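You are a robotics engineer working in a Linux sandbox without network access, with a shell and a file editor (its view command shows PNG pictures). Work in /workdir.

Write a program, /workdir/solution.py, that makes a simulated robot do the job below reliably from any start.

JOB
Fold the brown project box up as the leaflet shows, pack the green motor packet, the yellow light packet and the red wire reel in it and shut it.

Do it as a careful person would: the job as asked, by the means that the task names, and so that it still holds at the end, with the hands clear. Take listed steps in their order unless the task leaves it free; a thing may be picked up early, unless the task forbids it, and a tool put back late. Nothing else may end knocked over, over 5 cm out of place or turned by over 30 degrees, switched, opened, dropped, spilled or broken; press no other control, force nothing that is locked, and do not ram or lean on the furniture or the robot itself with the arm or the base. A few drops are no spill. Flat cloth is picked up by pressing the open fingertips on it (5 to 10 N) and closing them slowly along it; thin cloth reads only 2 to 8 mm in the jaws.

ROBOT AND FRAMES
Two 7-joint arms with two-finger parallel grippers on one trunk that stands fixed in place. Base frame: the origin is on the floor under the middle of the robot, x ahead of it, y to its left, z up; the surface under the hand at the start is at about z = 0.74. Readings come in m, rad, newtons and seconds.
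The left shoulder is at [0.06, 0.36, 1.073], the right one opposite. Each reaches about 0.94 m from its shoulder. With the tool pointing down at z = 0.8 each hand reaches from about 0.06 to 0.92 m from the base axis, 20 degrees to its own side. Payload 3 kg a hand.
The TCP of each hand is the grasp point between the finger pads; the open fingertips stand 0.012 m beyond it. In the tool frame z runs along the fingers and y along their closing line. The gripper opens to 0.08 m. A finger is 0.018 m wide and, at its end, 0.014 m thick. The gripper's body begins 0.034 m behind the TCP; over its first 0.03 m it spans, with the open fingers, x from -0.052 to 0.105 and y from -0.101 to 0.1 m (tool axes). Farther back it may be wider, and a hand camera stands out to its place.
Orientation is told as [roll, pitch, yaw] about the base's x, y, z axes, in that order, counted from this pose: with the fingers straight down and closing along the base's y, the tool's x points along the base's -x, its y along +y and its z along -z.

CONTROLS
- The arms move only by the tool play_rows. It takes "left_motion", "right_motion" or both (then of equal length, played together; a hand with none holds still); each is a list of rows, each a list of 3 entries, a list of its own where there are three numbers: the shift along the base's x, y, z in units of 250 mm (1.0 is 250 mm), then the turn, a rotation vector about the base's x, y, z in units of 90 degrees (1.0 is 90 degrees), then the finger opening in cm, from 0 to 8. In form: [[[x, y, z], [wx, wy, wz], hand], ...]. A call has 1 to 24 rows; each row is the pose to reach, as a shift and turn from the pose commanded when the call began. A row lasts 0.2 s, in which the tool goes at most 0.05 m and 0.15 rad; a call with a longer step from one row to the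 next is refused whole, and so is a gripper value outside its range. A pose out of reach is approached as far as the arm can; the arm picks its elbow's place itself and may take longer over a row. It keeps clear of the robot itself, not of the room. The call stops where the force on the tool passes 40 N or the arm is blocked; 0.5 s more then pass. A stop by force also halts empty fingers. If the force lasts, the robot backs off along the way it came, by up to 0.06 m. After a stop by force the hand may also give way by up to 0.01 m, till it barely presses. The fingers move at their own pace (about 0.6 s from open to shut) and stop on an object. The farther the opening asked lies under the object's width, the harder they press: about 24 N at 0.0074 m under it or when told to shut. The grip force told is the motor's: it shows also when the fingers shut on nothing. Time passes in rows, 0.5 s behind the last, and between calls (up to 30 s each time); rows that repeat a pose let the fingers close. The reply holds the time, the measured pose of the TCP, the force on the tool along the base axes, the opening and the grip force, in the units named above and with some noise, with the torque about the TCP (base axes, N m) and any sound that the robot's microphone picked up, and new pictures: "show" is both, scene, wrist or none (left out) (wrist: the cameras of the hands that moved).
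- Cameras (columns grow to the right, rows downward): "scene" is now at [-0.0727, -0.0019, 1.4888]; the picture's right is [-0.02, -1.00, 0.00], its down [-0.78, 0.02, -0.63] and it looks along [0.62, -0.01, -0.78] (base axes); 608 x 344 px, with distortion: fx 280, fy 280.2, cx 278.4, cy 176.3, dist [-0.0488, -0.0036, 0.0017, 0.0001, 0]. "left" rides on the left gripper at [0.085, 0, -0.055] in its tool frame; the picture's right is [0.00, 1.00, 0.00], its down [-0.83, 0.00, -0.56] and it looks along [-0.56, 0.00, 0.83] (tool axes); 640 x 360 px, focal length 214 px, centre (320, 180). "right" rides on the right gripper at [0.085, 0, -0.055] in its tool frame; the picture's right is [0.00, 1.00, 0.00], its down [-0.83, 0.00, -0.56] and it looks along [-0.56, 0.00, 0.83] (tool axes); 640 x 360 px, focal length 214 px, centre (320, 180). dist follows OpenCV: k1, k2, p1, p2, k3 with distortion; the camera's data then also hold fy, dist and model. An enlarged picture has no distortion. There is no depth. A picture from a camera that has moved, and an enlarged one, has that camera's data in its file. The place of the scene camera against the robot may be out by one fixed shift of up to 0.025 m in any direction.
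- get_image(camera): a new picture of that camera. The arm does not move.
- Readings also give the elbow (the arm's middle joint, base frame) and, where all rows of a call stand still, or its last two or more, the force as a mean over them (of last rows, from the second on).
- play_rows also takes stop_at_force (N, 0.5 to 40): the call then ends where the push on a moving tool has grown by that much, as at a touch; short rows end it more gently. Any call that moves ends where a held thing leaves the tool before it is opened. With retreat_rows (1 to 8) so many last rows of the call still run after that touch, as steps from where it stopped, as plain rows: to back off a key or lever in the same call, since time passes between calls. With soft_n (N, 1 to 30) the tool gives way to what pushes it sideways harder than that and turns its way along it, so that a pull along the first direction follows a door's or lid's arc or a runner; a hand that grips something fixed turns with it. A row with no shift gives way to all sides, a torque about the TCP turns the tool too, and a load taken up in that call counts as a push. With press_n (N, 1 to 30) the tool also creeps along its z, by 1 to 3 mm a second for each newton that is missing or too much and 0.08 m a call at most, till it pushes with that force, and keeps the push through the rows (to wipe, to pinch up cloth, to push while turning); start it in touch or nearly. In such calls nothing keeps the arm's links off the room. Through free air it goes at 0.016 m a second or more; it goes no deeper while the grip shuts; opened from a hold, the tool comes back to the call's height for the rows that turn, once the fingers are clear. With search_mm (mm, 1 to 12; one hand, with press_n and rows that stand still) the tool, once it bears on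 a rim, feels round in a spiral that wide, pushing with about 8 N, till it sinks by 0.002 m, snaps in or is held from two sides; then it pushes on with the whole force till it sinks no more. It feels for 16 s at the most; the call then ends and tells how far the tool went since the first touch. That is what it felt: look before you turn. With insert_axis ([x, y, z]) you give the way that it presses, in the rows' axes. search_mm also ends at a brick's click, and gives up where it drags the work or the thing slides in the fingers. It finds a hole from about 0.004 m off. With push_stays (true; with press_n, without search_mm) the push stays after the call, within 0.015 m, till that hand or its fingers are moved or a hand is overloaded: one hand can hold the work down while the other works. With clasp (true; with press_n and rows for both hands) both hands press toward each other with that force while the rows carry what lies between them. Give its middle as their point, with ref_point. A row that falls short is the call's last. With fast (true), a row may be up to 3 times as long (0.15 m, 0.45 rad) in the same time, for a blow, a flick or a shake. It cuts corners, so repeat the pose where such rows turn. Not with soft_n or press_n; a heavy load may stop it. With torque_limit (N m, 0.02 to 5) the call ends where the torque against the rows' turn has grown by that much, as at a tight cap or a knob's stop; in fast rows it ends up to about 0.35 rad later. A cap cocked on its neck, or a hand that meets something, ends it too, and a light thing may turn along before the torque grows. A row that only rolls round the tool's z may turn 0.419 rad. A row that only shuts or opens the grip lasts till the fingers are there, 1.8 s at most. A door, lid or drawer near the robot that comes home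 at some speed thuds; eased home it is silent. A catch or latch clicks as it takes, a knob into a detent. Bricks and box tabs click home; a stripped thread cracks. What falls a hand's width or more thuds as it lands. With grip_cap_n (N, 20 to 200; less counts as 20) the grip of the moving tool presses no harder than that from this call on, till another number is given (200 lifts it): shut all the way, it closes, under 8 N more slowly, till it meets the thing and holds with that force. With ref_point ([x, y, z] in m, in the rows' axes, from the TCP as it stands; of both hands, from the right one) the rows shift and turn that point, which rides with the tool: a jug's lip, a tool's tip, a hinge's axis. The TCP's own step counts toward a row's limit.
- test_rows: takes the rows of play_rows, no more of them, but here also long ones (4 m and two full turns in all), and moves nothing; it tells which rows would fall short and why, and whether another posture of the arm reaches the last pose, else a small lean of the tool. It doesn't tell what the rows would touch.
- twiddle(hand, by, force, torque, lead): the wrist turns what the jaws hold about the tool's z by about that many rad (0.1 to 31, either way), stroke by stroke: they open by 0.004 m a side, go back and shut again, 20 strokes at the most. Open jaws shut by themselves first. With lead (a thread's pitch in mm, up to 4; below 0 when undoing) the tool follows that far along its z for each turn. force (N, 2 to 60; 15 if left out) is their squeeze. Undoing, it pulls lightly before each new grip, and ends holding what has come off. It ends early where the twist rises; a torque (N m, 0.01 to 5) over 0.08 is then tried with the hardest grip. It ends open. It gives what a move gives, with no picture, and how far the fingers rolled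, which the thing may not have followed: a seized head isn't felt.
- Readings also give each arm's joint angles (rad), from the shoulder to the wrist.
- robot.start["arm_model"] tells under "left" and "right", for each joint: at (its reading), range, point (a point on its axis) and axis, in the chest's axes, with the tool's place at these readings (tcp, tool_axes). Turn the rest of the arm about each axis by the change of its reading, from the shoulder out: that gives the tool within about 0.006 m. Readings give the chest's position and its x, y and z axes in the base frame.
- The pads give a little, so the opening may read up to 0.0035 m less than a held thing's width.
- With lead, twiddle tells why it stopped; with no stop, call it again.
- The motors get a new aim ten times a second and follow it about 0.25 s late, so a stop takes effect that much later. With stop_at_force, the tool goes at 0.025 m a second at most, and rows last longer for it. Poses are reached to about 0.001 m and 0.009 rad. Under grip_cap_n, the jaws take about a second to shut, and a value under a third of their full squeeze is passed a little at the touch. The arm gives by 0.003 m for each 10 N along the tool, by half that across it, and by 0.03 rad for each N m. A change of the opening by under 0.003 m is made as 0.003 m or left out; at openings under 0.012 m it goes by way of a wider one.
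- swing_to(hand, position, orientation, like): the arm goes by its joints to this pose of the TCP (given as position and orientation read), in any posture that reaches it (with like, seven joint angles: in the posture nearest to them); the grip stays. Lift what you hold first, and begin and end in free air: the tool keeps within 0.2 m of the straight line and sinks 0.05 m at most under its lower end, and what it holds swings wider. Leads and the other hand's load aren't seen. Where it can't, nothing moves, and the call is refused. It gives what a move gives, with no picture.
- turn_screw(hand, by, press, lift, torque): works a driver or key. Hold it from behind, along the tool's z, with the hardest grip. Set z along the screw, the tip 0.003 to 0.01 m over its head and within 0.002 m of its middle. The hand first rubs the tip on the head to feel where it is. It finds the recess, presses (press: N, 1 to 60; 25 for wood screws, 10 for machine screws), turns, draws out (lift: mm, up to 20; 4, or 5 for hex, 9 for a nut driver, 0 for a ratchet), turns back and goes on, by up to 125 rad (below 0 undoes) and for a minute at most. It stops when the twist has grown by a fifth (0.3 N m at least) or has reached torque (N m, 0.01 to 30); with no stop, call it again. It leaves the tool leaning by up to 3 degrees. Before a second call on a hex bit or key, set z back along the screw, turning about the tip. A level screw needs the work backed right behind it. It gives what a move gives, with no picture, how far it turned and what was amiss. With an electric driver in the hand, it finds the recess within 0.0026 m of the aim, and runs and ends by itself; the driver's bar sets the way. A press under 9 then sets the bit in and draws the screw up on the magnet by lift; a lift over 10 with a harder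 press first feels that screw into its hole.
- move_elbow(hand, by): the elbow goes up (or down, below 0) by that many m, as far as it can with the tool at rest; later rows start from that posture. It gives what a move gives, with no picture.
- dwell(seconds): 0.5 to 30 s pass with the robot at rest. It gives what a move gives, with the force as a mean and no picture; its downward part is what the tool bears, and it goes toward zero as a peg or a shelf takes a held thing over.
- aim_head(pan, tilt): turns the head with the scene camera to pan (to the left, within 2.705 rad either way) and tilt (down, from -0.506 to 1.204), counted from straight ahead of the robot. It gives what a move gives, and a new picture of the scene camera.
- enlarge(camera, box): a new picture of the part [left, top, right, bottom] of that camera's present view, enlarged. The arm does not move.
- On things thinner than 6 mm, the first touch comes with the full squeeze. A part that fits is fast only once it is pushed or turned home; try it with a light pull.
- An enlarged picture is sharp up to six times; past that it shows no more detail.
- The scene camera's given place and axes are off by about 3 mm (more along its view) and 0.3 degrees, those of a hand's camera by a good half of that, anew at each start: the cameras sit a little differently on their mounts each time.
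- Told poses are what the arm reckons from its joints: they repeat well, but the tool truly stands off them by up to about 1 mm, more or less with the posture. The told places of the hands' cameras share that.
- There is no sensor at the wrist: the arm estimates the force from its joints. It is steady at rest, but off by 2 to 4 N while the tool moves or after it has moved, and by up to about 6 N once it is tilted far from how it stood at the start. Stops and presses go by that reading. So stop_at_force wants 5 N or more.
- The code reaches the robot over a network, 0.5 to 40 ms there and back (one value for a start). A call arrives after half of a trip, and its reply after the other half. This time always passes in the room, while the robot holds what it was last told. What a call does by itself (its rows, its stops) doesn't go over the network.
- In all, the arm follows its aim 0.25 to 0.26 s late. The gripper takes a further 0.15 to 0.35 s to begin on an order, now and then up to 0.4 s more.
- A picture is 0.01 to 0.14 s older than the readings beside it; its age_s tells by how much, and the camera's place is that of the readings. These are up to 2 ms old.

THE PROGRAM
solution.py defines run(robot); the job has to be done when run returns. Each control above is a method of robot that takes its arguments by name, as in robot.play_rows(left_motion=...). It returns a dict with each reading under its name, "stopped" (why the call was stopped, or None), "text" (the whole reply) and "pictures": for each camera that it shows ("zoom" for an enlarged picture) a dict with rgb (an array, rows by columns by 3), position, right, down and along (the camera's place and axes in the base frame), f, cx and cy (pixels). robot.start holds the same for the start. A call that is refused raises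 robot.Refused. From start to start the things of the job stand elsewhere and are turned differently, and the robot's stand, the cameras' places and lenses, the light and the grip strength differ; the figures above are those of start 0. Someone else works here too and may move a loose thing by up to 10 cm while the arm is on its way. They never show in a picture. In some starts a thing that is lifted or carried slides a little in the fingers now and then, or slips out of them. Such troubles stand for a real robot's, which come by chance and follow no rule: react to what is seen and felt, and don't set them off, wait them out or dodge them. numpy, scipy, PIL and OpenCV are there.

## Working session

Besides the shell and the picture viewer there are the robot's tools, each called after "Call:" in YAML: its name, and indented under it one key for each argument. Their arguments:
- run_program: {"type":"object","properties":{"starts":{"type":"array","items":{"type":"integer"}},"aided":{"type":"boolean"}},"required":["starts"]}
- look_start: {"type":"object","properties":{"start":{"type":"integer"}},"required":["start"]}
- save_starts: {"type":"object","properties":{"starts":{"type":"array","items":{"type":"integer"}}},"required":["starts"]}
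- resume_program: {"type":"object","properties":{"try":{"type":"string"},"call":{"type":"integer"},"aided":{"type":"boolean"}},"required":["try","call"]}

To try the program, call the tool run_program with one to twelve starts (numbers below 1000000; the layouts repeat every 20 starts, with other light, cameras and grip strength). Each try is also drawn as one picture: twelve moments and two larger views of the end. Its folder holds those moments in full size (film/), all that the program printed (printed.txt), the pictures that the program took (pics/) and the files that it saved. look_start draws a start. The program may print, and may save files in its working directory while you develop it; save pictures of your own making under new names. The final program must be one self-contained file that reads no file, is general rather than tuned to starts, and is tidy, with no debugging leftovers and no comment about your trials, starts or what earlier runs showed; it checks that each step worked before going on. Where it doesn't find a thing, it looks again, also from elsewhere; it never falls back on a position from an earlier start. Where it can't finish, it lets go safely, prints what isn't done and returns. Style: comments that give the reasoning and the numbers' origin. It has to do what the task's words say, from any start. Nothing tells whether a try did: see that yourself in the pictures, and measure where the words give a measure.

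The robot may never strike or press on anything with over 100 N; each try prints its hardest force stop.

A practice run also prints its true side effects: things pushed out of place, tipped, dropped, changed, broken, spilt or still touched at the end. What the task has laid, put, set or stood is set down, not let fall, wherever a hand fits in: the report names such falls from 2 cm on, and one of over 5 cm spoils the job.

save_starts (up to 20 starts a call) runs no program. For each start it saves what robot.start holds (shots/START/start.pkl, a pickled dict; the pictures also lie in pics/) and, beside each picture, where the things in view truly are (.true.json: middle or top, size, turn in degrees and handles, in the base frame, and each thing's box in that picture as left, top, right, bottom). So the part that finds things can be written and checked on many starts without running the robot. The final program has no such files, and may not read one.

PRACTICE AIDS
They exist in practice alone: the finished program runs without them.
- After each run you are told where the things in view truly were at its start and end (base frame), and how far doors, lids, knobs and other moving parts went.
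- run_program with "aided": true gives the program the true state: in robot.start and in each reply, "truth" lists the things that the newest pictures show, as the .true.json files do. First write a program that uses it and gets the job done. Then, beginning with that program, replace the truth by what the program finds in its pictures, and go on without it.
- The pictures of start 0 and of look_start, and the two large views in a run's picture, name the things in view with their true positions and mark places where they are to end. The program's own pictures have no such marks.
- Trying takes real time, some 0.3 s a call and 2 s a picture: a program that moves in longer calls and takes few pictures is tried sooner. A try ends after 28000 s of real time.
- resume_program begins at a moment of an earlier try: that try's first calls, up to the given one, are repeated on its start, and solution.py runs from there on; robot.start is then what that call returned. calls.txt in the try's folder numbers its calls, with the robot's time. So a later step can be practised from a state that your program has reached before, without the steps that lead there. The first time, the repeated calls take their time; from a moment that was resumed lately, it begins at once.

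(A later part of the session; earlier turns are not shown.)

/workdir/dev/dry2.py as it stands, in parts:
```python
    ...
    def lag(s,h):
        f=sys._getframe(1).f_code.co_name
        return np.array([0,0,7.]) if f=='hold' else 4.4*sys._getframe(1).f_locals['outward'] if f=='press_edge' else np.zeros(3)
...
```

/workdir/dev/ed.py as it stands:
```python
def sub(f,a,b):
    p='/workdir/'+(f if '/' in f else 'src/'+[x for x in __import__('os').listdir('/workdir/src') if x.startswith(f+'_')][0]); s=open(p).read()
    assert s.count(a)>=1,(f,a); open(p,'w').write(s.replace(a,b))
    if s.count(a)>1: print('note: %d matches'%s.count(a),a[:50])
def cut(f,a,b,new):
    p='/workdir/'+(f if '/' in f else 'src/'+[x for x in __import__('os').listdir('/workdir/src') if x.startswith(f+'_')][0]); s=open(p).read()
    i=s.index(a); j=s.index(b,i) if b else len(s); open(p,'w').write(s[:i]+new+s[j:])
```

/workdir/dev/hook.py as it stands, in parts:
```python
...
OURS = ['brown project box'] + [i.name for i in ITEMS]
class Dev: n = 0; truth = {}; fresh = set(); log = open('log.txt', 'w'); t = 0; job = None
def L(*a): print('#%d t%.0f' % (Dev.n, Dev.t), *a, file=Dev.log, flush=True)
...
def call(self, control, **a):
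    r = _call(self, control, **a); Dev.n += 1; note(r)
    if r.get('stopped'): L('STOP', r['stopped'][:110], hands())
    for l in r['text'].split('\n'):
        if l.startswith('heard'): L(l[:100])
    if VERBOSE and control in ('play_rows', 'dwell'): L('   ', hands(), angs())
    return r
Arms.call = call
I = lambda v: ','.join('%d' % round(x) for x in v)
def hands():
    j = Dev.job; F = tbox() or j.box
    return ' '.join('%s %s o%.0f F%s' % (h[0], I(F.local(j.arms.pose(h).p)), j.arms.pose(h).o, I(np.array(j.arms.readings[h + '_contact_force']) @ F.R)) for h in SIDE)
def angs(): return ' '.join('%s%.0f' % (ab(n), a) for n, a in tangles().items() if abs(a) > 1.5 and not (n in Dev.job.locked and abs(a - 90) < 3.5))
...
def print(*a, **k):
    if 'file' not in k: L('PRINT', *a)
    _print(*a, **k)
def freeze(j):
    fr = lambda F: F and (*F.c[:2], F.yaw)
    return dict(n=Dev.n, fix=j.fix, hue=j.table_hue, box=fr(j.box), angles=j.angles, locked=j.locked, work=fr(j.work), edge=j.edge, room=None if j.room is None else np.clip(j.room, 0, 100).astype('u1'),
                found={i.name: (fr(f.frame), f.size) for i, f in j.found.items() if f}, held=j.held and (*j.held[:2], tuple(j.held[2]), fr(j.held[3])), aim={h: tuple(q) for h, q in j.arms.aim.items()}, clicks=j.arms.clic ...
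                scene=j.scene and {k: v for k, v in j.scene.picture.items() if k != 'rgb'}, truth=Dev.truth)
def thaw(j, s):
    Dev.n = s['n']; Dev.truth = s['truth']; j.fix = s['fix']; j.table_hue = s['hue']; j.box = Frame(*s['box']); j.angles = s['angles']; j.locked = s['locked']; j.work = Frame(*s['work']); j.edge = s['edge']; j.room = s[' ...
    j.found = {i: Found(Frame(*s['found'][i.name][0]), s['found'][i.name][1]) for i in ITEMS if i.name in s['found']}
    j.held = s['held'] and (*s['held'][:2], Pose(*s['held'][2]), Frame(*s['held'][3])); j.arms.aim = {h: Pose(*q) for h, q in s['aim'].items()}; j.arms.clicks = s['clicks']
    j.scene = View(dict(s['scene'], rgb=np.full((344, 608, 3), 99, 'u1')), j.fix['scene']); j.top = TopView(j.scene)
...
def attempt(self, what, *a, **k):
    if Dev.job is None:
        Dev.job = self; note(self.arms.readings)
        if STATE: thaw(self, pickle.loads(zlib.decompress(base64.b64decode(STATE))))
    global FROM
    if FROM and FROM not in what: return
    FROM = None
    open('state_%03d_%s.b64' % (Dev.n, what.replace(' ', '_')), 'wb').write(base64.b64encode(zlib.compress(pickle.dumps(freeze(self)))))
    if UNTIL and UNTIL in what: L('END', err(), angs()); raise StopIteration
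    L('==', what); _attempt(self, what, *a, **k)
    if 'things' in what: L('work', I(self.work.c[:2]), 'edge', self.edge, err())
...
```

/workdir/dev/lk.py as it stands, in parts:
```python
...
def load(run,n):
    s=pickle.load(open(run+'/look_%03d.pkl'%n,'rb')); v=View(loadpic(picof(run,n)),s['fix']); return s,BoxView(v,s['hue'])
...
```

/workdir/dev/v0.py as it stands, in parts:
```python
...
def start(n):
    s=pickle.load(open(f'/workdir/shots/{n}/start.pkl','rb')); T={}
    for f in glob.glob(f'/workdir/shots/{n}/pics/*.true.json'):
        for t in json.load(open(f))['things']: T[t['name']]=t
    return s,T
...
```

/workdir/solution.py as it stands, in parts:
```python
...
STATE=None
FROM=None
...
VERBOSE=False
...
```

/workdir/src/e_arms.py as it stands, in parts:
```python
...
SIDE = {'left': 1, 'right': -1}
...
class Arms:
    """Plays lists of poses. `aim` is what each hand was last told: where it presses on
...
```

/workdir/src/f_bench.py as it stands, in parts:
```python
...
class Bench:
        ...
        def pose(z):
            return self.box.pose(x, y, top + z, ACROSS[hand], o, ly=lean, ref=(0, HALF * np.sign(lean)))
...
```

Call:
run_program:
  starts: [19,5,9,14,18,7]
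  aided: true

```text
start 19: the program ran to its end; ended at 376 s after 193 calls; force stops 0; side effects: none; picture: runs/062_start19/film.png
truly, at the start (base frame, m): brown project box middle [0.478, 0.084, 0.741], turned 110.0 degrees; green motor packet middle [0.38, 0.276, 0.75], turned 41.0 degrees; brown project box inside top [0.476, 0.083, 0.743], turned 110.0 degrees; yellow light packet middle [0.567, 0.345, 0.749], turned -97.0 degrees; red wire reel middle [0.452, -0.148, 0.75], turned 160.0 degrees; brown project box left side middle [0.515, -0.02, 0.741], turned to 0.0 degrees (shut 90.0, open 0.0); brown project box left back ear middle [0.442, -0.046, 0.741], turned to 0.0 degrees (shut 90.0, open 0.0); brown project box left front ear middle [0.59, 0.007, 0.741], turned to -0.0 degrees (shut 90.0, open 0.0); brown project box left lid wing middle [0.366, -0.062, 0.741], turned to 0.0 degrees (shut 90.0, open 0.0); brown project box back wall middle [0.404, 0.058, 0.741], turned to -0.0 degrees (shut 90.0, open 0.0); brown project box front wall middle [0.551, 0.11, 0.741], turned to -0.0 degrees (shut 90.0, open 0.0); brown project box lid middle [0.335, 0.033, 0.741], turned to -0.0 degrees (shut 90.0, open 0.0); brown project box wall top middle [0.575, 0.119, 0.741], turned to -0.0 degrees (shut 90.0, open 0.0); brown project box inner wall middle [0.598, 0.127, 0.741], turned to -0.0 degrees (shut 90.0, open 0.0); brown project box lid flap middle [0.27, 0.01, 0.741], turned to 0.0 degrees (shut 90.0, open 0.0); box leaflet middle [0.781, 0.015, 0.873], turned -104.0 degrees
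truly, at the end (base frame, m): brown project box middle [0.439, 0.097, 0.742], turned 0.0 degrees; green motor packet middle [0.43, 0.398, 0.75], turned -46.0 degrees; brown project box inside top [0.439, 0.099, 0.743], turned 0.0 degrees; yellow light packet middle [0.567, 0.345, 0.749], turned -97.0 degrees; red wire reel middle [0.452, -0.204, 0.75], turned 115.0 degrees; brown project box left lid wing middle [0.339, 0.251, 0.742], turned to 0.3 degrees (shut 90.0, open 0.0); brown project box lid middle [0.439, 0.248, 0.742], turned to 0.1 degrees (shut 90.0, open 0.0); brown project box lid flap middle [0.439, 0.317, 0.742], turned to 0.0 degrees (shut 90.0, open 0.0); brown project box right back ear middle [0.504, 0.15, 0.763], turned to 90.7 degrees (shut 90.0, open 0.0); brown project box back wall middle [0.439, 0.175, 0.742], turned to -0.0 degrees (shut 90.0, open 0.0); brown project box left side middle [0.351, 0.097, 0.763], turned to 91.7 degrees (shut 90.0, open 0.0); brown project box right side middle [0.528, 0.097, 0.763], turned to 90.3 degrees (shut 90.0, open 0.0); brown project box right lid wing middle [0.539, 0.251, 0.742], turned to 0.3 degrees (shut 90.0, open 0.0); brown project box wall top middle [0.44, 0.044, 0.785], turned to 87.2 degrees (shut 90.0, open 0.0); brown project box inner wall middle [0.44, 0.047, 0.764], turned to 91.8 degrees (shut 90.0, open 0.0); brown project box right front ear middle [0.501, 0.044, 0.763], turned to 89.5 degrees (shut 90.0, open 0.0)
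truly, parts that move: brown project box left side turns from 90 (shut) to 0 (open) degrees: 0 at the start, -0.2 to 152.4 on the way, 91.7 at the end; brown project box left back ear turns from 90 (shut) to 0 (open) degrees: 0 at the start, -43.7 to 158.7 on the way, 90.7 at the end; brown project box left front ear turns from 90 (shut) to 0 (open) degrees: -0 at the start, -43.2 to 154.3 on the way, 89.6 at the end; brown project box left lid wing turns from 90 (shut) to 0 (open) degrees: 0 at the start, 0 to 0.4 on the way, 0.3 at the end; brown project box back wall turns from 90 (shut) to 0 (open) degrees: -0 at the start, -0.2 to 0.5 on the way, -0 at the end; brown project box front wall turns from 90 (shut) to 0 (open) degrees: -0 at the start, -0 to 90.8 on the way, 89.3 at the end; brown project box lid turns from 90 (shut) to 0 (open) degrees: -0 at the start, -0.1 to 0.5 on the way, 0.1 at the end; brown project box wall top turns from 90 (shut) to 0 (open) degrees: -0 at the start, -0.9 to 97.9 on the way, 87.2 at the end
While trying to raise the front wall: the right hand fell short of its aim.
While trying to raise the front wall: the right hand fell short of its aim.
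While trying to fold the near wing: the right hand fell short of its aim.
While trying to fold the near wing: the left hand fell short of its aim.
While trying to fold the near wing: the left hand fell short of its aim.
While trying to fold the near wing: the left hand fell short of its aim.
Not done: fold the near wing; fold the far wing; fold the flap; raise the lid; pack the green motor packet; pack the yellow light packet; pack the red wire reel; shut the box.
The hands could not stand back: the left hand fell short of its aim.

start 5: the program ran to its end; ended at 463 s after 232 calls; force stops 4, the hardest at 40 N; side effects: none; picture: runs/062_start5/film.png
truly, at the start (base frame, m): brown project box middle [0.471, -0.004, 0.741], turned 55.0 degrees; green motor packet middle [0.495, 0.273, 0.75], turned 129.0 degrees; brown project box inside top [0.469, -0.003, 0.743], turned 55.0 degrees; yellow light packet middle [0.59, 0.26, 0.749], turned 142.0 degrees; red wire reel middle [0.337, -0.161, 0.75], turned -162.0 degrees; brown project box inner wall middle [0.575, -0.078, 0.741], turned to -0.0 degrees (shut 90.0, open 0.0); brown project box wall top middle [0.555, -0.064, 0.741], turned to -0.0 degrees (shut 90.0, open 0.0); brown project box front wall middle [0.534, -0.05, 0.741], turned to -0.0 degrees (shut 90.0, open 0.0); brown project box left front ear middle [0.472, -0.141, 0.741], turned to -0.0 degrees (shut 90.0, open 0.0); brown project box right front ear middle [0.6, 0.039, 0.741], turned to -0.0 degrees (shut 90.0, open 0.0); box leaflet middle [0.815, 0.159, 0.873], turned -87.0 degrees; brown project box left side middle [0.407, -0.095, 0.741], turned to 0.0 degrees (shut 90.0, open 0.0); brown project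 box right back ear middle [0.471, 0.131, 0.741], turned to 0.0 degrees (shut 90.0, open 0.0); brown project box right side middle [0.535, 0.086, 0.741], turned to 0.0 degrees (shut 90.0, open 0.0); brown project box right lid wing middle [0.403, 0.166, 0.741], turned to 0.0 degrees (shut 90.0, open 0.0); deck spacer middle [0.486, 0.62, 0.766], turned 90.0 degrees
truly, at the end (base frame, m): brown project box middle [0.462, -0.038, 0.741], turned 1.0 degrees; green motor packet middle [0.494, 0.317, 0.75], turned 135.0 degrees; brown project box inside top [0.462, -0.036, 0.743], turned 1.0 degrees; yellow light packet middle [0.59, 0.26, 0.749], turned 142.0 degrees; red wire reel middle [0.413, -0.253, 0.75], turned 163.0 degrees; brown project box lid flap middle [0.459, 0.166, 0.792], turned to 56.2 degrees (shut 90.0, open 0.0); deck spacer middle [0.486, 0.62, 0.766], turned 90.0 degrees; brass thumb nut middle [0.426, 0.62, 0.754], turned 90.0 degrees; deck spacer middle [0.486, 0.67, 0.766], turned 90.0 degrees; brass thumb nut middle [0.426, 0.67, 0.754], turned 90.0 degrees; brown project box lid middle [0.46, 0.111, 0.763], turned to 2.2 degrees (shut 90.0, open 0.0); brown project box left lid wing middle [0.377, 0.108, 0.779], turned to 94.5 degrees (shut 90.0, open 0.0); brown project box right lid wing middle [0.544, 0.111, 0.779], turned to 94.4 degrees (shut 90.0, open 0.0); brown project box wall top middle [0.463, -0.091, 0.784], turned to 94.2 degrees (shut 90.0, open 0.0); brown project box front wall middle [0.463, -0.094, 0.763], turned to 89.4 degrees (shut 90.0, open 0.0); rover parts board middle [0.421, 0.695, 0.752], turned -90.0 degrees
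truly, parts that move: brown project box inner wall turns from 90 (shut) to 0 (open) degrees: -0 at the start, -0.5 to 106.9 on the way, 84.9 at the end; brown project box wall top turns from 90 (shut) to 0 (open) degrees: -0 at the start, -0.8 to 96.9 on the way, 94.2 at the end; brown project box front wall turns from 90 (shut) to 0 (open) degrees: -0 at the start, -0 to 91 on the way, 89.4 at the end; brown project box left front ear turns from 90 (shut) to 0 (open) degrees: -0 at the start, -49 to 155.6 on the way, 89.6 at the end; brown project box right front ear turns from 90 (shut) to 0 (open) degrees: -0 at the start, -28.4 to 156 on the way, 89.6 at the end; brown project box left side turns from 90 (shut) to 0 (open) degrees: 0 at the start, -0.2 to 153.9 on the way, 90.6 at the end; brown project box right back ear turns from 90 (shut) to 0 (open) degrees: 0 at the start, -29 to 155.9 on the way, 90.2 at the end; brown project box right side turns from 90 (shut) to 0 (open) degrees: 0 at the start, 0 to 148.6 on the way, 91.6 at the end
While trying to raise the lid: stopped in row 18 (left hand): the force on the tool passed its limit at 40 N (the readings are from after the stop); the commanded pose is now the measured one.
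While trying to raise the lid: stopped in row 12 (left hand): the force on the tool passed its limit at 40 N (the readings are from after the stop); the commanded pose is now the measured one.
While trying to raise the lid: stopped in row 12 (left hand): the force on the tool passed its limit at 40 N (the readings are from after the stop); the commanded pose is now the measured one.
While trying to raise the lid: stopped in row 12 (left hand): the force on the tool passed its limit at 40 N (the readings are from after the stop); the commanded pose is now the measured one.
Not done: raise the lid; pack the green motor packet; pack the yellow light packet; pack the red wire reel; shut the box.

start 9: the program ran to its end; ended at 608 s after 318 calls; force stops 1, the hardest at 40 N; side effects: none; picture: runs/062_start9/film.png
truly, at the start (base frame, m): brown project box middle [0.623, -0.005, 0.741], turned 48.0 degrees; green motor packet middle [0.579, 0.338, 0.75], turned -173.0 degrees; brown project box inside top [0.621, -0.004, 0.743], turned 48.0 degrees; yellow light packet middle [0.697, 0.212, 0.749], turned -85.0 degrees; red wire reel middle [0.441, -0.156, 0.75], turned 62.0 degrees; brown project box left front ear middle [0.609, -0.141, 0.741], turned to -0.0 degrees (shut 90.0, open 0.0); brown project box inner wall middle [0.718, -0.09, 0.741], turned to 0.0 degrees (shut 90.0, open 0.0); brown project box wall top middle [0.7, -0.074, 0.741], turned to -0.0 degrees (shut 90.0, open 0.0); brown project box front wall middle [0.681, -0.057, 0.741], turned to -0.0 degrees (shut 90.0, open 0.0); brown project box left side middle [0.549, -0.088, 0.741], turned to 0.0 degrees (shut 90.0, open 0.0); box leaflet middle [0.914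, -0.088, 0.873], turned -87.0 degrees; brown project box right front ear middle [0.756, 0.024, 0.741], turned to -0.0 degrees (shut 90.0, open 0.0); brown project box left back ear middle [0.491, -0.036, 0.741], turned to 0.0 degrees (shut 90.0, open 0.0); brown project box back wall middle [0.564, 0.047, 0.741], turned to -0.0 degrees (shut 90.0, open 0.0); brown project box right side middle [0.696, 0.078, 0.741], turned to 0.0 degrees (shut 90.0, open 0.0); deck spacer middle [0.586, 0.52, 0.766], turned 90.0 degrees
truly, at the end (base frame, m): brown project box middle [0.56, -0.028, 0.741], turned 6.0 degrees; green motor packet middle [0.602, -0.034, 0.753], turned 96.0 degrees; brown project box inside top [0.56, -0.027, 0.743], turned 6.0 degrees; yellow light packet middle [0.524, -0.044, 0.752], turned -84.0 degrees; red wire reel middle [0.556, 0.003, 0.753], turned 3.0 degrees; rover battery middle [0.466, 0.527, 0.755], turned -90.0 degrees; brass thumb nut middle [0.526, 0.52, 0.754], turned 90.0 degrees; deck spacer middle [0.586, 0.52, 0.766], turned 90.0 degrees; brass thumb nut middle [0.526, 0.57, 0.754], turned 90.0 degrees; rover battery middle [0.466, 0.595, 0.755], turned -90.0 degrees; rover parts board middle [0.521, 0.595, 0.752], turned -90.0 degrees; brown project box left front ear middle [0.505, -0.088, 0.763], turned to 89.6 degrees (shut 90.0, open 0.0); brown project box wall top middle [0.566, -0.082, 0.785], turned to 87.8 degrees (shut 90.0, open 0.0); rover deck middle [0.706, 0.606, 0.763], turned 0.0 degrees; brown project box front wall middle [0.566, -0.085, 0.763], turned to 89.3 degrees (shut 90.0, open 0.0); brown project box inner wall middle [0.566, -0.078, 0.764], turned to 91.3 degrees (shut 90.0, open 0.0)
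truly, parts that move: brown project box left front ear turns from 90 (shut) to 0 (open) degrees: -0 at the start, -28.3 to 159 on the way, 89.6 at the end; brown project box inner wall turns from 90 (shut) to 0 (open) degrees: 0 at the start, -0.4 to 107.7 on the way, 91.3 at the end; brown project box wall top turns from 90 (shut) to 0 (open) degrees: -0 at the start, -0.7 to 97.7 on the way, 87.8 at the end; brown project box front wall turns from 90 (shut) to 0 (open) degrees: -0 at the start, -0.1 to 91 on the way, 89.3 at the end; brown project box left side turns from 90 (shut) to 0 (open) degrees: 0 at the start, -0.1 to 148.5 on the way, 90.6 at the end; brown project box right front ear turns from 90 (shut) to 0 (open) degrees: -0 at the start, -26.5 to 155.2 on the way, 89.6 at the end; brown project box left back ear turns from 90 (shut) to 0 (open) degrees: 0 at the start, -28.9 to 155.6 on the way, 89.3 at the end; brown project box back wall turns from 90 (shut) to 0 (open) degrees: -0 at the start, -0.2 to 90.6 on the way, 86.4 at the end
While trying to clear the table round the blank: the hand lost what it held.
While trying to clear the table round the blank: the hand lost what it held.
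While trying to fold the near side: stopped in row 7 (left hand): the force on the tool passed its limit at 40 N (the readings are from after the stop); the commanded pose is now the measured one.

start 14: the program ran to its end; ended at 577 s after 292 calls; force stops 0; side effects: none; picture: runs/062_start14/film.png
truly, at the start (base frame, m): brown project box middle [0.587, -0.111, 0.741], turned -59.0 degrees; green motor packet middle [0.581, 0.103, 0.75], turned 152.0 degrees; brown project box inside top [0.589, -0.11, 0.743], turned -59.0 degrees; yellow light packet middle [0.777, 0.112, 0.749], turned 101.0 degrees; red wire reel middle [0.563, -0.325, 0.75], turned -111.0 degrees; brown project box right front ear middle [0.576, -0.247, 0.741], turned to -0.0 degrees (shut 90.0, open 0.0); brown project box left back ear middle [0.596, 0.023, 0.741], turned to 0.0 degrees (shut 90.0, open 0.0); brown project box left side middle [0.53, -0.017, 0.741], turned to 0.0 degrees (shut 90.0, open 0.0); brown project box left lid wing middle [0.667, 0.054, 0.741], turned to 0.0 degrees (shut 90.0, open 0.0); brown project box right side middle [0.645, -0.206, 0.741], turned to 0.0 degrees (shut 90.0, open 0.0); brown project box left front ear middle [0.461, -0.058, 0.741], turned to -0.0 degrees (shut 90.0, open 0.0); brown project box inner wall middle [0.478, -0.177, 0.741], turned to 0.0 degrees (shut 90.0, open 0.0); brown project box wall top middle [0.499, -0.165, 0.741], turned to -0.0 degrees (shut 90.0, open 0.0); brown project box front wall middle [0.52, -0.152, 0.741], turned to -0.0 degrees (shut 90.0, open 0.0); brown project box back wall middle [0.654, -0.071, 0.741], turned to -0.0 degrees (shut 90.0, open 0.0); brown project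 box lid middle [0.716, -0.033, 0.741], turned to -0.0 degrees (shut 90.0, open 0.0)
truly, at the end (base frame, m): brown project box middle [0.544, -0.037, 0.741], turned -4.0 degrees; green motor packet middle [0.582, -0.051, 0.753], turned 87.0 degrees; brown project box inside top [0.544, -0.036, 0.743], turned -4.0 degrees; yellow light packet middle [0.507, -0.046, 0.752], turned 86.0 degrees; red wire reel middle [0.548, -0.004, 0.753], turned -160.0 degrees; rover battery middle [0.466, 0.477, 0.755], turned -90.0 degrees; brass thumb nut middle [0.526, 0.47, 0.754], turned 90.0 degrees; deck spacer middle [0.586, 0.47, 0.766], turned 90.0 degrees; brass thumb nut middle [0.526, 0.52, 0.754], turned 90.0 degrees; rover battery middle [0.466, 0.545, 0.755], turned -90.0 degrees; deck spacer middle [0.586, 0.52, 0.766], turned 90.0 degrees; rover parts board middle [0.521, 0.545, 0.752], turned -90.0 degrees; rover deck middle [0.706, 0.556, 0.763], turned 0.0 degrees; brown project box wall top middle [0.541, -0.091, 0.785], turned to 87.1 degrees (shut 90.0, open 0.0); brown project box left front ear middle [0.479, -0.086, 0.763], turned to 89.6 degrees (shut 90.0, open 0.0); brown project box front wall middle [0.54, -0.094, 0.763], turned to 89.4 degrees (shut 90.0, open 0.0)
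truly, parts that move: brown project box right front ear turns from 90 (shut) to 0 (open) degrees: -0 at the start, -27.8 to 154.4 on the way, 89.5 at the end; brown project box left back ear turns from 90 (shut) to 0 (open) degrees: 0 at the start, -28.6 to 156.2 on the way, 89.4 at the end; brown project box left side turns from 90 (shut) to 0 (open) degrees: 0 at the start, -0.1 to 148.4 on the way, 90.9 at the end; brown project box left lid wing turns from 90 (shut) to 0 (open) degrees: 0 at the start, 0 to 156.3 on the way, 92.3 at the end; brown project box right side turns from 90 (shut) to 0 (open) degrees: 0 at the start, 0 to 148.3 on the way, 89.2 at the end; brown project box left front ear turns from 90 (shut) to 0 (open) degrees: -0 at the start, -28 to 155.7 on the way, 89.6 at the end; brown project box inner wall turns from 90 (shut) to 0 (open) degrees: 0 at the start, -0.5 to 105.9 on the way, 93.2 at the end; brown project box wall top turns from 90 (shut) to 0 (open) degrees: -0 at the start, -0.8 to 97.9 on the way, 87.1 at the end

start 18: the program ran to its end; ended at 195 s after 131 calls; force stops 0; side effects: none; picture: runs/062_start18/film.png
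truly, at the start (base frame, m): brown project box middle [0.492, -0.184, 0.741], turned -65.0 degrees; green motor packet middle [0.589, 0.127, 0.75], turned 34.0 degrees; brown project box inside top [0.493, -0.183, 0.743], turned -65.0 degrees; yellow light packet middle [0.428, 0.066, 0.749], turned 24.0 degrees; red wire reel middle [0.591, -0.351, 0.75], turned 23.0 degrees; brown project box left lid wing middle [0.588, -0.028, 0.741], turned to 0.0 degrees (shut 90.0, open 0.0); brown project box left back ear middle [0.515, -0.051, 0.741], turned to 0.0 degrees (shut 90.0, open 0.0); brown project box left side middle [0.445, -0.083, 0.741], turned to 0.0 degrees (shut 90.0, open 0.0); brown project box right front ear middle [0.466, -0.318, 0.741], turned to -0.0 degrees (shut 90.0, open 0.0); brown project box right side middle [0.539, -0.284, 0.741], turned to 0.0 degrees (shut 90.0, open 0.0); brown project box right back ear middle [0.609, -0.251, 0.741], turned to 0.0 degrees (shut 90.0, open 0.0); brown project box lid middle [0.629, -0.119, 0.741], turned to -0.0 degrees (shut 90.0, open 0.0); brown project box lid flap middle [0.691, -0.09, 0.741], turned to 0.0 degrees (shut 90.0, open 0.0); brown project box back wall middle [0.562, -0.15, 0.741], turned to -0.0 degrees (shut 90.0, open 0.0); deck spacer middle [0.536, 0.42, 0.766], turned 90.0 degrees; brown project box left front ear middle [0.372, -0.118, 0.741], turned to -0.0 degrees (shut 90.0, open 0.0)
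truly, at the end (base frame, m): brown project box middle [0.48, -0.08, 0.742], turned -1.0 degrees; green motor packet middle [0.644, 0.184, 0.75], turned -45.0 degrees; brown project box inside top [0.48, -0.078, 0.743], turned -1.0 degrees; yellow light packet middle [0.58, 0.248, 0.749], turned -45.0 degrees; red wire reel middle [0.615, -0.423, 0.75], turned -23.0 degrees; brass thumb nut middle [0.476, 0.42, 0.754], turned 90.0 degrees; rover battery middle [0.416, 0.427, 0.755], turned -90.0 degrees; deck spacer middle [0.536, 0.42, 0.766], turned 90.0 degrees; brass thumb nut middle [0.476, 0.47, 0.754], turned 90.0 degrees; deck spacer middle [0.536, 0.47, 0.766], turned 90.0 degrees; rover battery middle [0.416, 0.495, 0.755], turned -90.0 degrees; rover parts board middle [0.471, 0.495, 0.752], turned -90.0 degrees; brown project box inner wall middle [0.478, -0.207, 0.742], turned to -0.0 degrees (shut 90.0, open 0.0); rover deck middle [0.656, 0.506, 0.763], turned 0.0 degrees; brown project box wall top middle [0.479, -0.183, 0.742], turned to -0.1 degrees (shut 90.0, open 0.0); deck rest middle [0.656, 0.505, 0.748], turned -90.0 degrees
truly, parts that move: brown project box left lid wing turns from 90 (shut) to 0 (open) degrees: 0 at the start, 0 to 0.3 on the way, 0.3 at the end; brown project box left back ear turns from 90 (shut) to 0 (open) degrees: 0 at the start, 0 to 1.2 on the way, 1.1 at the end; brown project box left side turns from 90 (shut) to 0 (open) degrees: 0 at the start, -0.5 to 0 on the way, 0 at the end; brown project box right front ear turns from 90 (shut) to 0 (open) degrees: -0 at the start, -0.1 to -0 on the way, -0.1 at the end; brown project box right side turns from 90 (shut) to 0 (open) degrees: 0 at the start, -0.2 to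 60.6 on the way, 36.2 at the end; brown project box right back ear turns from 90 (shut) to 0 (open) degrees: 0 at the start, 0 to 0.8 on the way, 0.7 at the end; brown project box lid turns from 90 (shut) to 0 (open) degrees: -0 at the start, -0 to 1.5 on the way, 0 at the end; brown project box lid flap turns from 90 (shut) to 0 (open) degrees: 0 at the start, 0 to 0 on the way, 0 at the end
While trying to fold the far side: the right hand fell short of its aim.
While trying to fold the far side: the right hand fell short of its aim.
While trying to fold the far side: the right hand fell short of its aim.
While trying to fold the far side: the right hand fell short of its aim.
Not done: fold the far side; fold the near side; fold the near front ear; fold the far front ear; raise the front wall; lock the front wall; fold the near back ear; fold the far back ear; fold the near wing; fold the far wing; fold the flap; raise the lid; pack the green motor packet; pack the yellow light packet; pack the red wire reel; shut the box.

start 7: the program ran to its end; ended at 798 s after 378 calls; force stops 2, the hardest at 40 N; side effects: none; picture: runs/062_start7/film.png
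truly, at the start (base frame, m): brown project box middle [0.42, 0.014, 0.741], turned -104.0 degrees; green motor packet middle [0.549, 0.368, 0.75], turned -177.0 degrees; brown project box inside top [0.422, 0.013, 0.743], turned -104.0 degrees; yellow light packet middle [0.502, 0.241, 0.749], turned 142.0 degrees; red wire reel middle [0.34, -0.208, 0.75], turned -74.0 degrees; brown project box right lid wing middle [0.545, -0.121, 0.741], turned to 0.0 degrees (shut 90.0, open 0.0); brown project box lid flap middle [0.633, -0.041, 0.741], turned to 0.0 degrees (shut 90.0, open 0.0); brown project box right back ear middle [0.468, -0.113, 0.741], turned to 0.0 degrees (shut 90.0, open 0.0); brown project box lid middle [0.567, -0.024, 0.741], turned to -0.0 degrees (shut 90.0, open 0.0); deck spacer middle [0.486, 0.57, 0.766], turned 90.0 degrees; brown project box left side middle [0.448, 0.121, 0.741], turned to 0.0 degrees (shut 90.0, open 0.0); brown project box back wall middle [0.496, -0.006, 0.741], turned to -0.0 degrees (shut 90.0, open 0.0); brown project box left back ear middle [0.523, 0.101, 0.741], turned to 0.0 degrees (shut 90.0, open 0.0); brown project box right side middle [0.393, -0.094, 0.741], turned to 0.0 degrees (shut 90.0, open 0.0); brass thumb nut middle [0.426, 0.57, 0.754], turned 90.0 degrees; brown project box left front ear middle [0.37, 0.141, 0.741], turned to -0.0 degrees (shut 90.0, open 0.0)
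truly, at the end (base frame, m): brown project box middle [0.487, -0.048, 0.741], turned 3.0 degrees; green motor packet middle [0.525, -0.056, 0.753], turned 92.0 degrees; brown project box inside top [0.487, -0.046, 0.743], turned 3.0 degrees; yellow light packet middle [0.448, -0.059, 0.752], turned 92.0 degrees; red wire reel middle [0.485, -0.021, 0.753], turned -113.0 degrees; deck spacer middle [0.486, 0.57, 0.766], turned 90.0 degrees; brass thumb nut middle [0.426, 0.57, 0.754], turned 90.0 degrees; rover battery middle [0.366, 0.577, 0.755], turned -90.0 degrees; deck spacer middle [0.486, 0.62, 0.766], turned 90.0 degrees; brass thumb nut middle [0.426, 0.62, 0.754], turned 90.0 degrees; rover parts board middle [0.421, 0.645, 0.752], turned -90.0 degrees; rover battery middle [0.366, 0.645, 0.755], turned -90.0 degrees; brown project box wall top middle [0.49, -0.101, 0.784], turned to 95.0 degrees (shut 90.0, open 0.0); brown project box left front ear middle [0.429, -0.104, 0.763], turned to 89.6 degrees (shut 90.0, open 0.0); brown project box front wall middle [0.49, -0.105, 0.763], turned to 89.4 degrees (shut 90.0, open 0.0); rover deck middle [0.606, 0.656, 0.763], turned 0.0 degrees
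truly, parts that move: brown project box right lid wing turns from 90 (shut) to 0 (open) degrees: 0 at the start, 0 to 160.8 on the way, 94.6 at the end; brown project box lid flap turns from 90 (shut) to 0 (open) degrees: 0 at the start, 0 to 108.5 on the way, 85.6 at the end; brown project box right back ear turns from 90 (shut) to 0 (open) degrees: 0 at the start, -34.9 to 156.1 on the way, 89.3 at the end; brown project box lid turns from 90 (shut) to 0 (open) degrees: -0 at the start, -0.1 to 93.2 on the way, 93.2 at the end; brown project box left side turns from 90 (shut) to 0 (open) degrees: 0 at the start, 0 to 152 on the way, 90.8 at the end; brown project box back wall turns from 90 (shut) to 0 (open) degrees: -0 at the start, -0.3 to 90.7 on the way, 87.1 at the end; brown project box left back ear turns from 90 (shut) to 0 (open) degrees: 0 at the start, -42.6 to 155.6 on the way, 89.4 at the end; brown project box right side turns from 90 (shut) to 0 (open) degrees: 0 at the start, 0 to 150.1 on the way, 90 at the end
While trying to fold the near side: stopped in row 8 (right hand): the force on the tool passed its limit at 40 N (the readings are from after the stop); the commanded pose is now the measured one.
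While trying to fold the near wing: stopped in row 7 (left hand): the force on the tool passed its limit at 40 N (the readings are from after the stop); the commanded pose is now the measured one.
Not yet able to shut the box.
Not yet able to shut the box.
Not yet able to shut the box.
Not yet able to shut the box.
Not done: shut the box.
```

```bash
cd /workdir; cat > dev/lg <<'E'
#!/bin/bash
# lg RUN START FROM TO
f=$(ls -d /workdir/runs/$1*_start$2)/log.txt
sed -n "/$3/,/${4:-NEVER}/p" $f | sed 's/stopped in //; s/the force on the tool //; s/(the readings are.*now //; s/; the commanded pose[^l]*l[i ]* l /  l /; s/PRINT While trying to /! /' | cut -c1-${W:-190}
E
chmod +x dev/lg; dev/lg 062 18 'turn the' | grep -v find; echo; dev/lg 062 19 'raise the front' | grep -v find
```

```text
#64 t80 == turn the blank
#65 t80 look box 491,-184 y-64.9 e[-0.7 -0.8] 0.1 sh1.00 mis0  | 
#67 t83 look box 491,-184 y-64.8 e[-0.8 -0.9] 0.2 sh0.70 mis349  | 
#69 t90 MOVED brown project box [0.492, -0.184, 0.742] [0.484, -0.079, 0.742]
#71 t93 look box 484,-79 y0.3 e[0.2 0.2] 0.3 sh0.91 mis120  | 
#71 t93 == fold the far side
#73 t96 look box 484,-80 y0.3 e[ 0.3 -0.7] 0.3 sh0.77 mis510  | 
#75 t98 look box 484,-80 y0.3 e[ 0.3 -0.8] 0.3 sh0.75 mis598  | 
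#78 t106 edge felt 0.0 table 3.0 l 1,103,6 o80 F-7,1,19 r 145,22,5 o0 F11,-2,1
#80 t111 ! fold the far side: the right hand fell short of its aim.
#88 t121 look box 482,-80 y-0.5 e[0.7 0.2] 0.5 sh0.97 mis107 fS=36/31 | fS31
#90 t126 look box 482,-80 y-0.7 e[ 0.9 -0.4] 0.3 sh0.75 mis548  | 
#92 t128 look box 482,-80 y-0.7 e[ 0.9 -0.4] 0.3 sh0.71 mis648  | 
#95 t136 ! fold the far side: the right hand fell short of its aim.
#103 t146 look box 481,-80 y-0.7 e[ 1.2 -0.8] 0.3 sh0.96 mis108 fS=32/33 | fS33
#105 t150 look box 481,-80 y-0.9 e[ 1.4 -1.4] 0.1 sh0.73 mis554  | 
#107 t152 look box 482,-81 y-0.9 e[ 0.8 -0.7] 0.1 sh0.69 mis647  | 
#110 t161 ! fold the far side: the right hand fell short of its aim.
#118 t170 look box 481,-80 y-0.9 e[ 1.3 -0.2] 0.1 sh0.95 mis98 fS=46/35 | fS35
#120 t174 look box 481,-81 y-1.0 e[ 1.3 -0.6] 0.0 sh0.74 mis604  | 
#122 t177 look box 481,-81 y-1.0 e[ 1.3 -0.9] 0.0 sh0.73 mis584  | 
#125 t185 ! fold the far side: the right hand fell short of its aim.
#125 t185 PRINT Not done: fold the far side; fold the near side; fold the near front ear; fold the far front ear; raise the front wall; lock the front wall; fold the near back ear; fold the 
#131 t195 FINAL box 481,-81 y-1.0 e[ 1.3 -0.9] 0.0 fS36 [('159,267,10', 0), ('94,330,9', 0), ('141,-341,10', 0)]

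#97 t180 == raise the front wall
#100 t184 look box 438,47 y0.2 e[-0.3 -0.8] 0.2 sh0.54 mis458  | 
#102 t186 look box 438,47 y0.5 e[-0.4 -0.9] 0.5 sh0.48 mis419  | 
#106 t196 edge felt -1.3 table 0.6 l 0,20,6 o80 F-2,3,20 r -2,-159,1 o0 F2,-14,3
#110 t206 ! raise the front wall: the right hand fell short of its aim.
#114 t214 MOVED brown project box [0.439, 0.051, 0.741] [0.438, 0.098, 0.742]
#115 t218 ! raise the front wall: the right hand fell short of its aim.
#121 t223 look box 438,98 y0.3 e[-0.3 -0.5] 0.3 sh0.87 mis13 FW=39/36 | FW36 WT3 nS89 nFE90 nBE-19 fS89 fFE90 fBE-13
#123 t227 look box 438,98 y0.3 e[-0.3 -0.2] 0.3 sh0.68 mis552  | 
#125 t230 look box 438,98 y0.3 e[-0.2 -0.1] 0.3 sh0.68 mis704  | 
#132 t251 look box 439,99 y0.4 e[-0.3 -0.1] 0.4 sh0.63 mis680 FW=45/48 | FW48 WT3 nS89 nFE90 nBE-19 fS89 fFE90 fBE-13
#132 t251 == lock the front wall
#135 t255 look box 439,99 y0.4 e[ 0.6 -0.2] 0.4 sh0.64 mis334  | 
#137 t257 look box 438,99 y0.5 e[ 0.5 -0.2] 0.5 sh0.63 mis412  | 
#145 t280 heard: click, click
#146 t281 == fold the near back ear
#148 t285 look box 439,96 y0.7 e[0.3 0.3] -0.3 sh0.60 mis283  | 
#150 t288 look box 439,97 y0.7 e[ 0.2 -0. ] -0.3 sh0.61 mis234  | 
#157 t307 look box 441,96 y0.1 e[-0.  -0.7] 0.1 sh0.73 mis77 nBE=90/91 | nBE91 fBE-13
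#157 t307 == fold the far back ear
#164 t327 look box 440,97 y0.2 e[ 0.2 -0.2] 0.2 sh0.75 mis97 fBE=92/91 | nBE91 fBE91
#164 t327 == fold the near wing
#166 t331 ! fold the near wing: the right hand fell short of its aim.
#172 t339 look box 440,97 y0.2 e[0.4 0.1] 0.2 sh0.92 mis0 nW=2/0 | nBE91 fBE91
#174 t346 look box 440,97 y0.2 e[0.5 0.4] 0.2 sh0.79 mis332  | 
#176 t349 look box 441,97 y0.2 e[0.5 0.5] 0.2 sh0.78 mis391  | 
#177 t352 ! fold the near wing: the left hand fell short of its aim.
#182 t361 ! fold the near wing: the left hand fell short of its aim.
#187 t369 ! fold the near wing: the left hand fell short of its aim.
#187 t369 PRINT Not done: fold the near wing; fold the far wing; fold the flap; raise the lid; pack the green motor packet; pack the yellow light packet; pack the red wire reel; shut the box
#192 t376 PRINT The hands could not stand back: the left hand fell short of its aim.
#193 t376 FINAL box 441,97 y0.2 e[1.5 0.5] 0.2 nBE91 fBE91 [('-9,301,10', 0), ('128,248,9', 0), ('13,-301,10', 0)]
```

```bash
cd /workdir; cat > /tmp/p.py <<'E'
exec(open('/workdir/dev/ed.py').read())
sub('dev/hook.py',"""    if VERBOSE and control""","""    if control == 'play_rows':
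        for l in r['text'].split('\\n'):
            if not re.match(r'(left_|right_|chest|head|time_s|heard|stopped|truth)', l) and l.strip(): L('TEXT', l[:300])
    if VERBOSE and control""")
sub('dev/hook.py',"I = lambda v","""_play = Arms.play
def joints(self): return ' '.join('%s[%s] e%s' % (h[0], I(np.degrees(self.readings[h + '_joint angles'])), I(1000 * np.array(self.readings[h + '_elbow']))) for h in SIDE)
def play(self, ways, **k):
    try: return _play(self, ways, **k)
    except Upset as u:
        if 'short' in str(u):
            L('SHORT', hands(), 'lag', [I(self.lag(h)) for h in ways], joints(self))
            try: L('TEST', self.robot.test_rows(**{h + '_motion': [[[0, 0, 0], [0, 0, 0], self.aim[h].o / 10]] for h in ways})['text'][:400]); Dev.n += 1
            except Exception as e: L('TEST', e)
        raise
Arms.play = play
I = lambda v""")
sub('dev/hook.py',"""        if STATE: thaw(self, pickle.loads(zlib.decompress(base64.b64decode(STATE))))
    global FROM
""","""        if STATES and self.arms.readings['time_s'] > 0:
            ss = [(pickle.loads(zlib.decompress(base64.b64decode(s))), w) for s, w in STATES]
            s, Dev.frm = min(ss, key=lambda sw: sum(np.linalg.norm(sw[0]['aim'][h][0] - self.arms.pose(h).p) for h in SIDE) + abs(sw[0].get('t', Dev.t) - Dev.t))
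            thaw(self, s)
""")
sub('dev/hook.py',"""    if FROM and FROM not in what: return
    FROM = None""","""    if Dev.frm and Dev.frm not in what: return
    Dev.frm = None""")
sub('dev/hook.py',"job = None","job = None; frm = None")
sub('dev/hook.py',"return dict(n=Dev.n,","return dict(n=Dev.n, t=Dev.t,")
sub('dev/hook.py',"L('==', what); ","L('==', what, joints(self.arms) if VERBOSE else ''); ")
sub('dev/hook.py',"L('   ', hands(), angs())","L('   ', hands(), angs(), joints(self) if VERBOSE > 1 else '')")
s=open('/workdir/dev/build').read()
s=s[:s.index("    state=frm=None")]+'''    states=[]
    for spec in o.get('from','').split(',') if 'from' in o else []:
        run,frm=spec.split(':'); f=sorted(glob.glob('/workdir/runs/%s/state_*%s*.b64'%(run,frm.replace(' ','_'))))[0]; states.append((open(f).read(),frm)); print(f)
    s+='\\n\\nSTATES=%r\\nUNTIL=%r\\nVERBOSE=%r\\n'%(states,o.get('until'),int(o.get('v',0)))+open('/workdir/dev/hook.py').read()
'''+s[s.index("    if 'extra' in o"):]
open('/workdir/dev/build','w').write(s)
E
python3 /tmp/p.py; dev/build "from=062_start18:far side,062_start19:raise the front,062_start19:near wing" v=2 until="near side"; python3 - <<'E'
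import pickle
s=pickle.load(open('/workdir/shots/0/start.pkl','rb'))
import numpy as np
for h in ('left','right'):
    m=s['arm_model'][h]
    print(h,[(np.degrees(j['range']).round().tolist(),np.round(j['point'],3).tolist()) for j in m['joints']] if 'joints' in m else m)
E
cat dev/dry2.py
```

```text
/workdir/runs/062_start18/state_071_fold_the_far_side.b64
/workdir/runs/062_start19/state_097_raise_the_front_wall.b64
/workdir/runs/062_start19/state_164_fold_the_near_wing.b64
1366 lines
left {'at': [0.03648, -0.08535, 0.03927, 2.37661, 0.00401, 0.85015, 0.07313], 'range': [[-2.86234, 2.86234], [-1.72788, 1.72788], [-2.86234, 2.86234], [0.10472, 3.03687], [-2.86234, 2.86234], [-0.57596, 3.12414], [-3.64774, 2.07694]], 'point': [[0.06, 0.36, 0.0], [0.06, 0.36, 0.0], [0.0331, 0.361, 0.3149], [0.1151, 0.3548, 0.3219], [0.4571, 0.3295, 0.1305], [0.4571, 0.3295, 0.1305], [0.5449, 0.3231, 0.0235]], 'axis': [[0.0, 0.0, -1.0], [0.0364, 0.9993, 0.0], [0.0851, -0.0031, -0.9964], [0.0755, 0.9971, 0.0033], [-0.7494, 0.0545, 0.6599], [0.0729, 0.9973, 0.0004], [0.0, -0.0004, 1.0]], 'slides': [False, False, False, False, False, False, False], 'tcp': [0.5449, 0.3232, -0.0765], 'tool_axes': [[-1.0, -0.0001, 0.0], [-0.0001, 1.0, 0.0004], [0.0, 0.0004, -1.0]]}
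right {'at': [0.16546, 0.23387, 0.08273, 1.91916, -0.02286, 0.98943, 0.25796], 'range': [[-2.86234, 2.86234], [-1.72788, 1.72788], [-2.86234, 2.86234], [0.10472, 3.03687], [-2.86234, 2.86234], [-0.57596, 3.12414], [-3.64774, 2.07694]], 'point': [[0.06, -0.36, 0.0], [0.06, -0.36, 0.0], [0.1322, -0.3479, 0.3074], [0.21, -0.328, 0.2883], [0.5645, -0.2362, 0.1464], [0.5645, -0.2362, 0.1464], [0.6496, -0.2137, 0.0394]], 'axis': [[0.0, 0.0, 1.0], [-0.1648, 0.9863, 0.0], [0.2286, 0.0382, 0.9728], [-0.2435, 0.9697, 0.0192], [0.8079, 0.2137, -0.5492], [-0.2557, 0.9667, 0.0], [0.0, 0.0001, -1.0]], 'slides': [False, False, False, False, False, False, False], 'tcp': [0.6496, -0.2137, -0.0606], 'tool_axes': [[-1.0, -0.0006, 0.0], [-0.0006, 1.0, 0.0001], [0.0, 0.0001, -1.0]]}
import sys,os; sys.argv+=['']; src=open('/workdir/dev/dry.py').read(); exec(src[:src.index("if __name__")])
import glob
ns={}; exec(''.join(open(f).read() for f in sorted(glob.glob('/workdir/src/?_*.py'))),ns); globals().update({k:ns[k] for k in('Frame','Bench','Job','Arms','View','TopView','Found','ITEMS','wrap')})
NOM={'side':89,'ear':90,'front wall':47,'wing':95,'flap':54,'back wall':46,'lid':11}
def go(n):
    d=Dry(n); T={t['name']:t for t in d.start['truth']}; b=T['brown project box']; fr=lambda t:Frame(t['centre'][0]*1e3,t['centre'][1]*1e3,t['yaw'])
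    v=View(d.start['pictures']['scene'],np.zeros(6)); top=TopView(v); F,_=top.box({},np.array([600,0])); e=fr(b).c-F.c; v.place=v.place+e
    def find_box(s): s.stand_back(); s.box=fr(b); s.scene=v
    def calibrate(s):
        m=Frame(*s.box.point(0,44)[:2],0)
        for x,y,t in((0,110,90),(-90,130,0)): s.arms.travel(220,**{h:m.pose(x,k*y,220,-k*t,80) for h,k in ns['SIDE'].items()})
        s.stand_back()
    def look(s,*c):
        for k in c: s.angles[k]=89 if k=='lid' and s.angles.get('lid',0)>50 else [a for w,a in NOM.items() if w in k.replace('near','')][0]
    def spot(s,i): s.item=i; return s.found.setdefault(i,Found(fr(T[i.name]),i.size))
    Bench.find_box=find_box; Bench.calibrate=calibrate; Bench.look=look; Job.spot=spot; Bench.picture=lambda s,c:v
    ns['find_item']=lambda v,i,near,w,floor=0:Found(Frame(*near[:2],j.found[i].frame.yaw),i.size)
    def lag(s,h):
        f=sys._getframe(1).f_code.co_name
        return np.array([0,0,7.]) if f=='hold' else 4.4*sys._getframe(1).f_locals['outward'] if f=='press_edge' else np.zeros(3)
    Arms.lag=lag
    def pose(s,h):
        q=_pose(s,h); f=sys._getframe(1).f_code.co_name
        return q._replace(o=j.item.size[1]) if f=='pick' else ns['moved'](q,z=2.5) if f=='feel_table' else q
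    Arms.pose=pose
    j=Job(d); j.arms.clicks=2
    for st in j.steps():
        if 'v' in sys.argv: print('\n'+st[0],'t%.0f'%d.t,end=' ')
        j.attempt(*st)
        if 'things' in st[0]: print('\nSTART',n,'mid',j.box.point(0,44)[:2].round(),'work',j.work.c[:2],'edge',j.edge,end=' ')
        if 'clear' in st[0]: print('park',[(j.found[i].frame.c[:2].round().tolist(),round(np.linalg.norm(j.found[i].frame.c-fr(T[i.name]).c))) for i in ITEMS],end=' ')
        if 'short' in sys.argv and 'turn' in st[0]: break
    print('time %.0f calls %d'%(d.t,d.n))
_pose=Arms.pose
for n in sys.argv[1].split(','): go(int(n))
```

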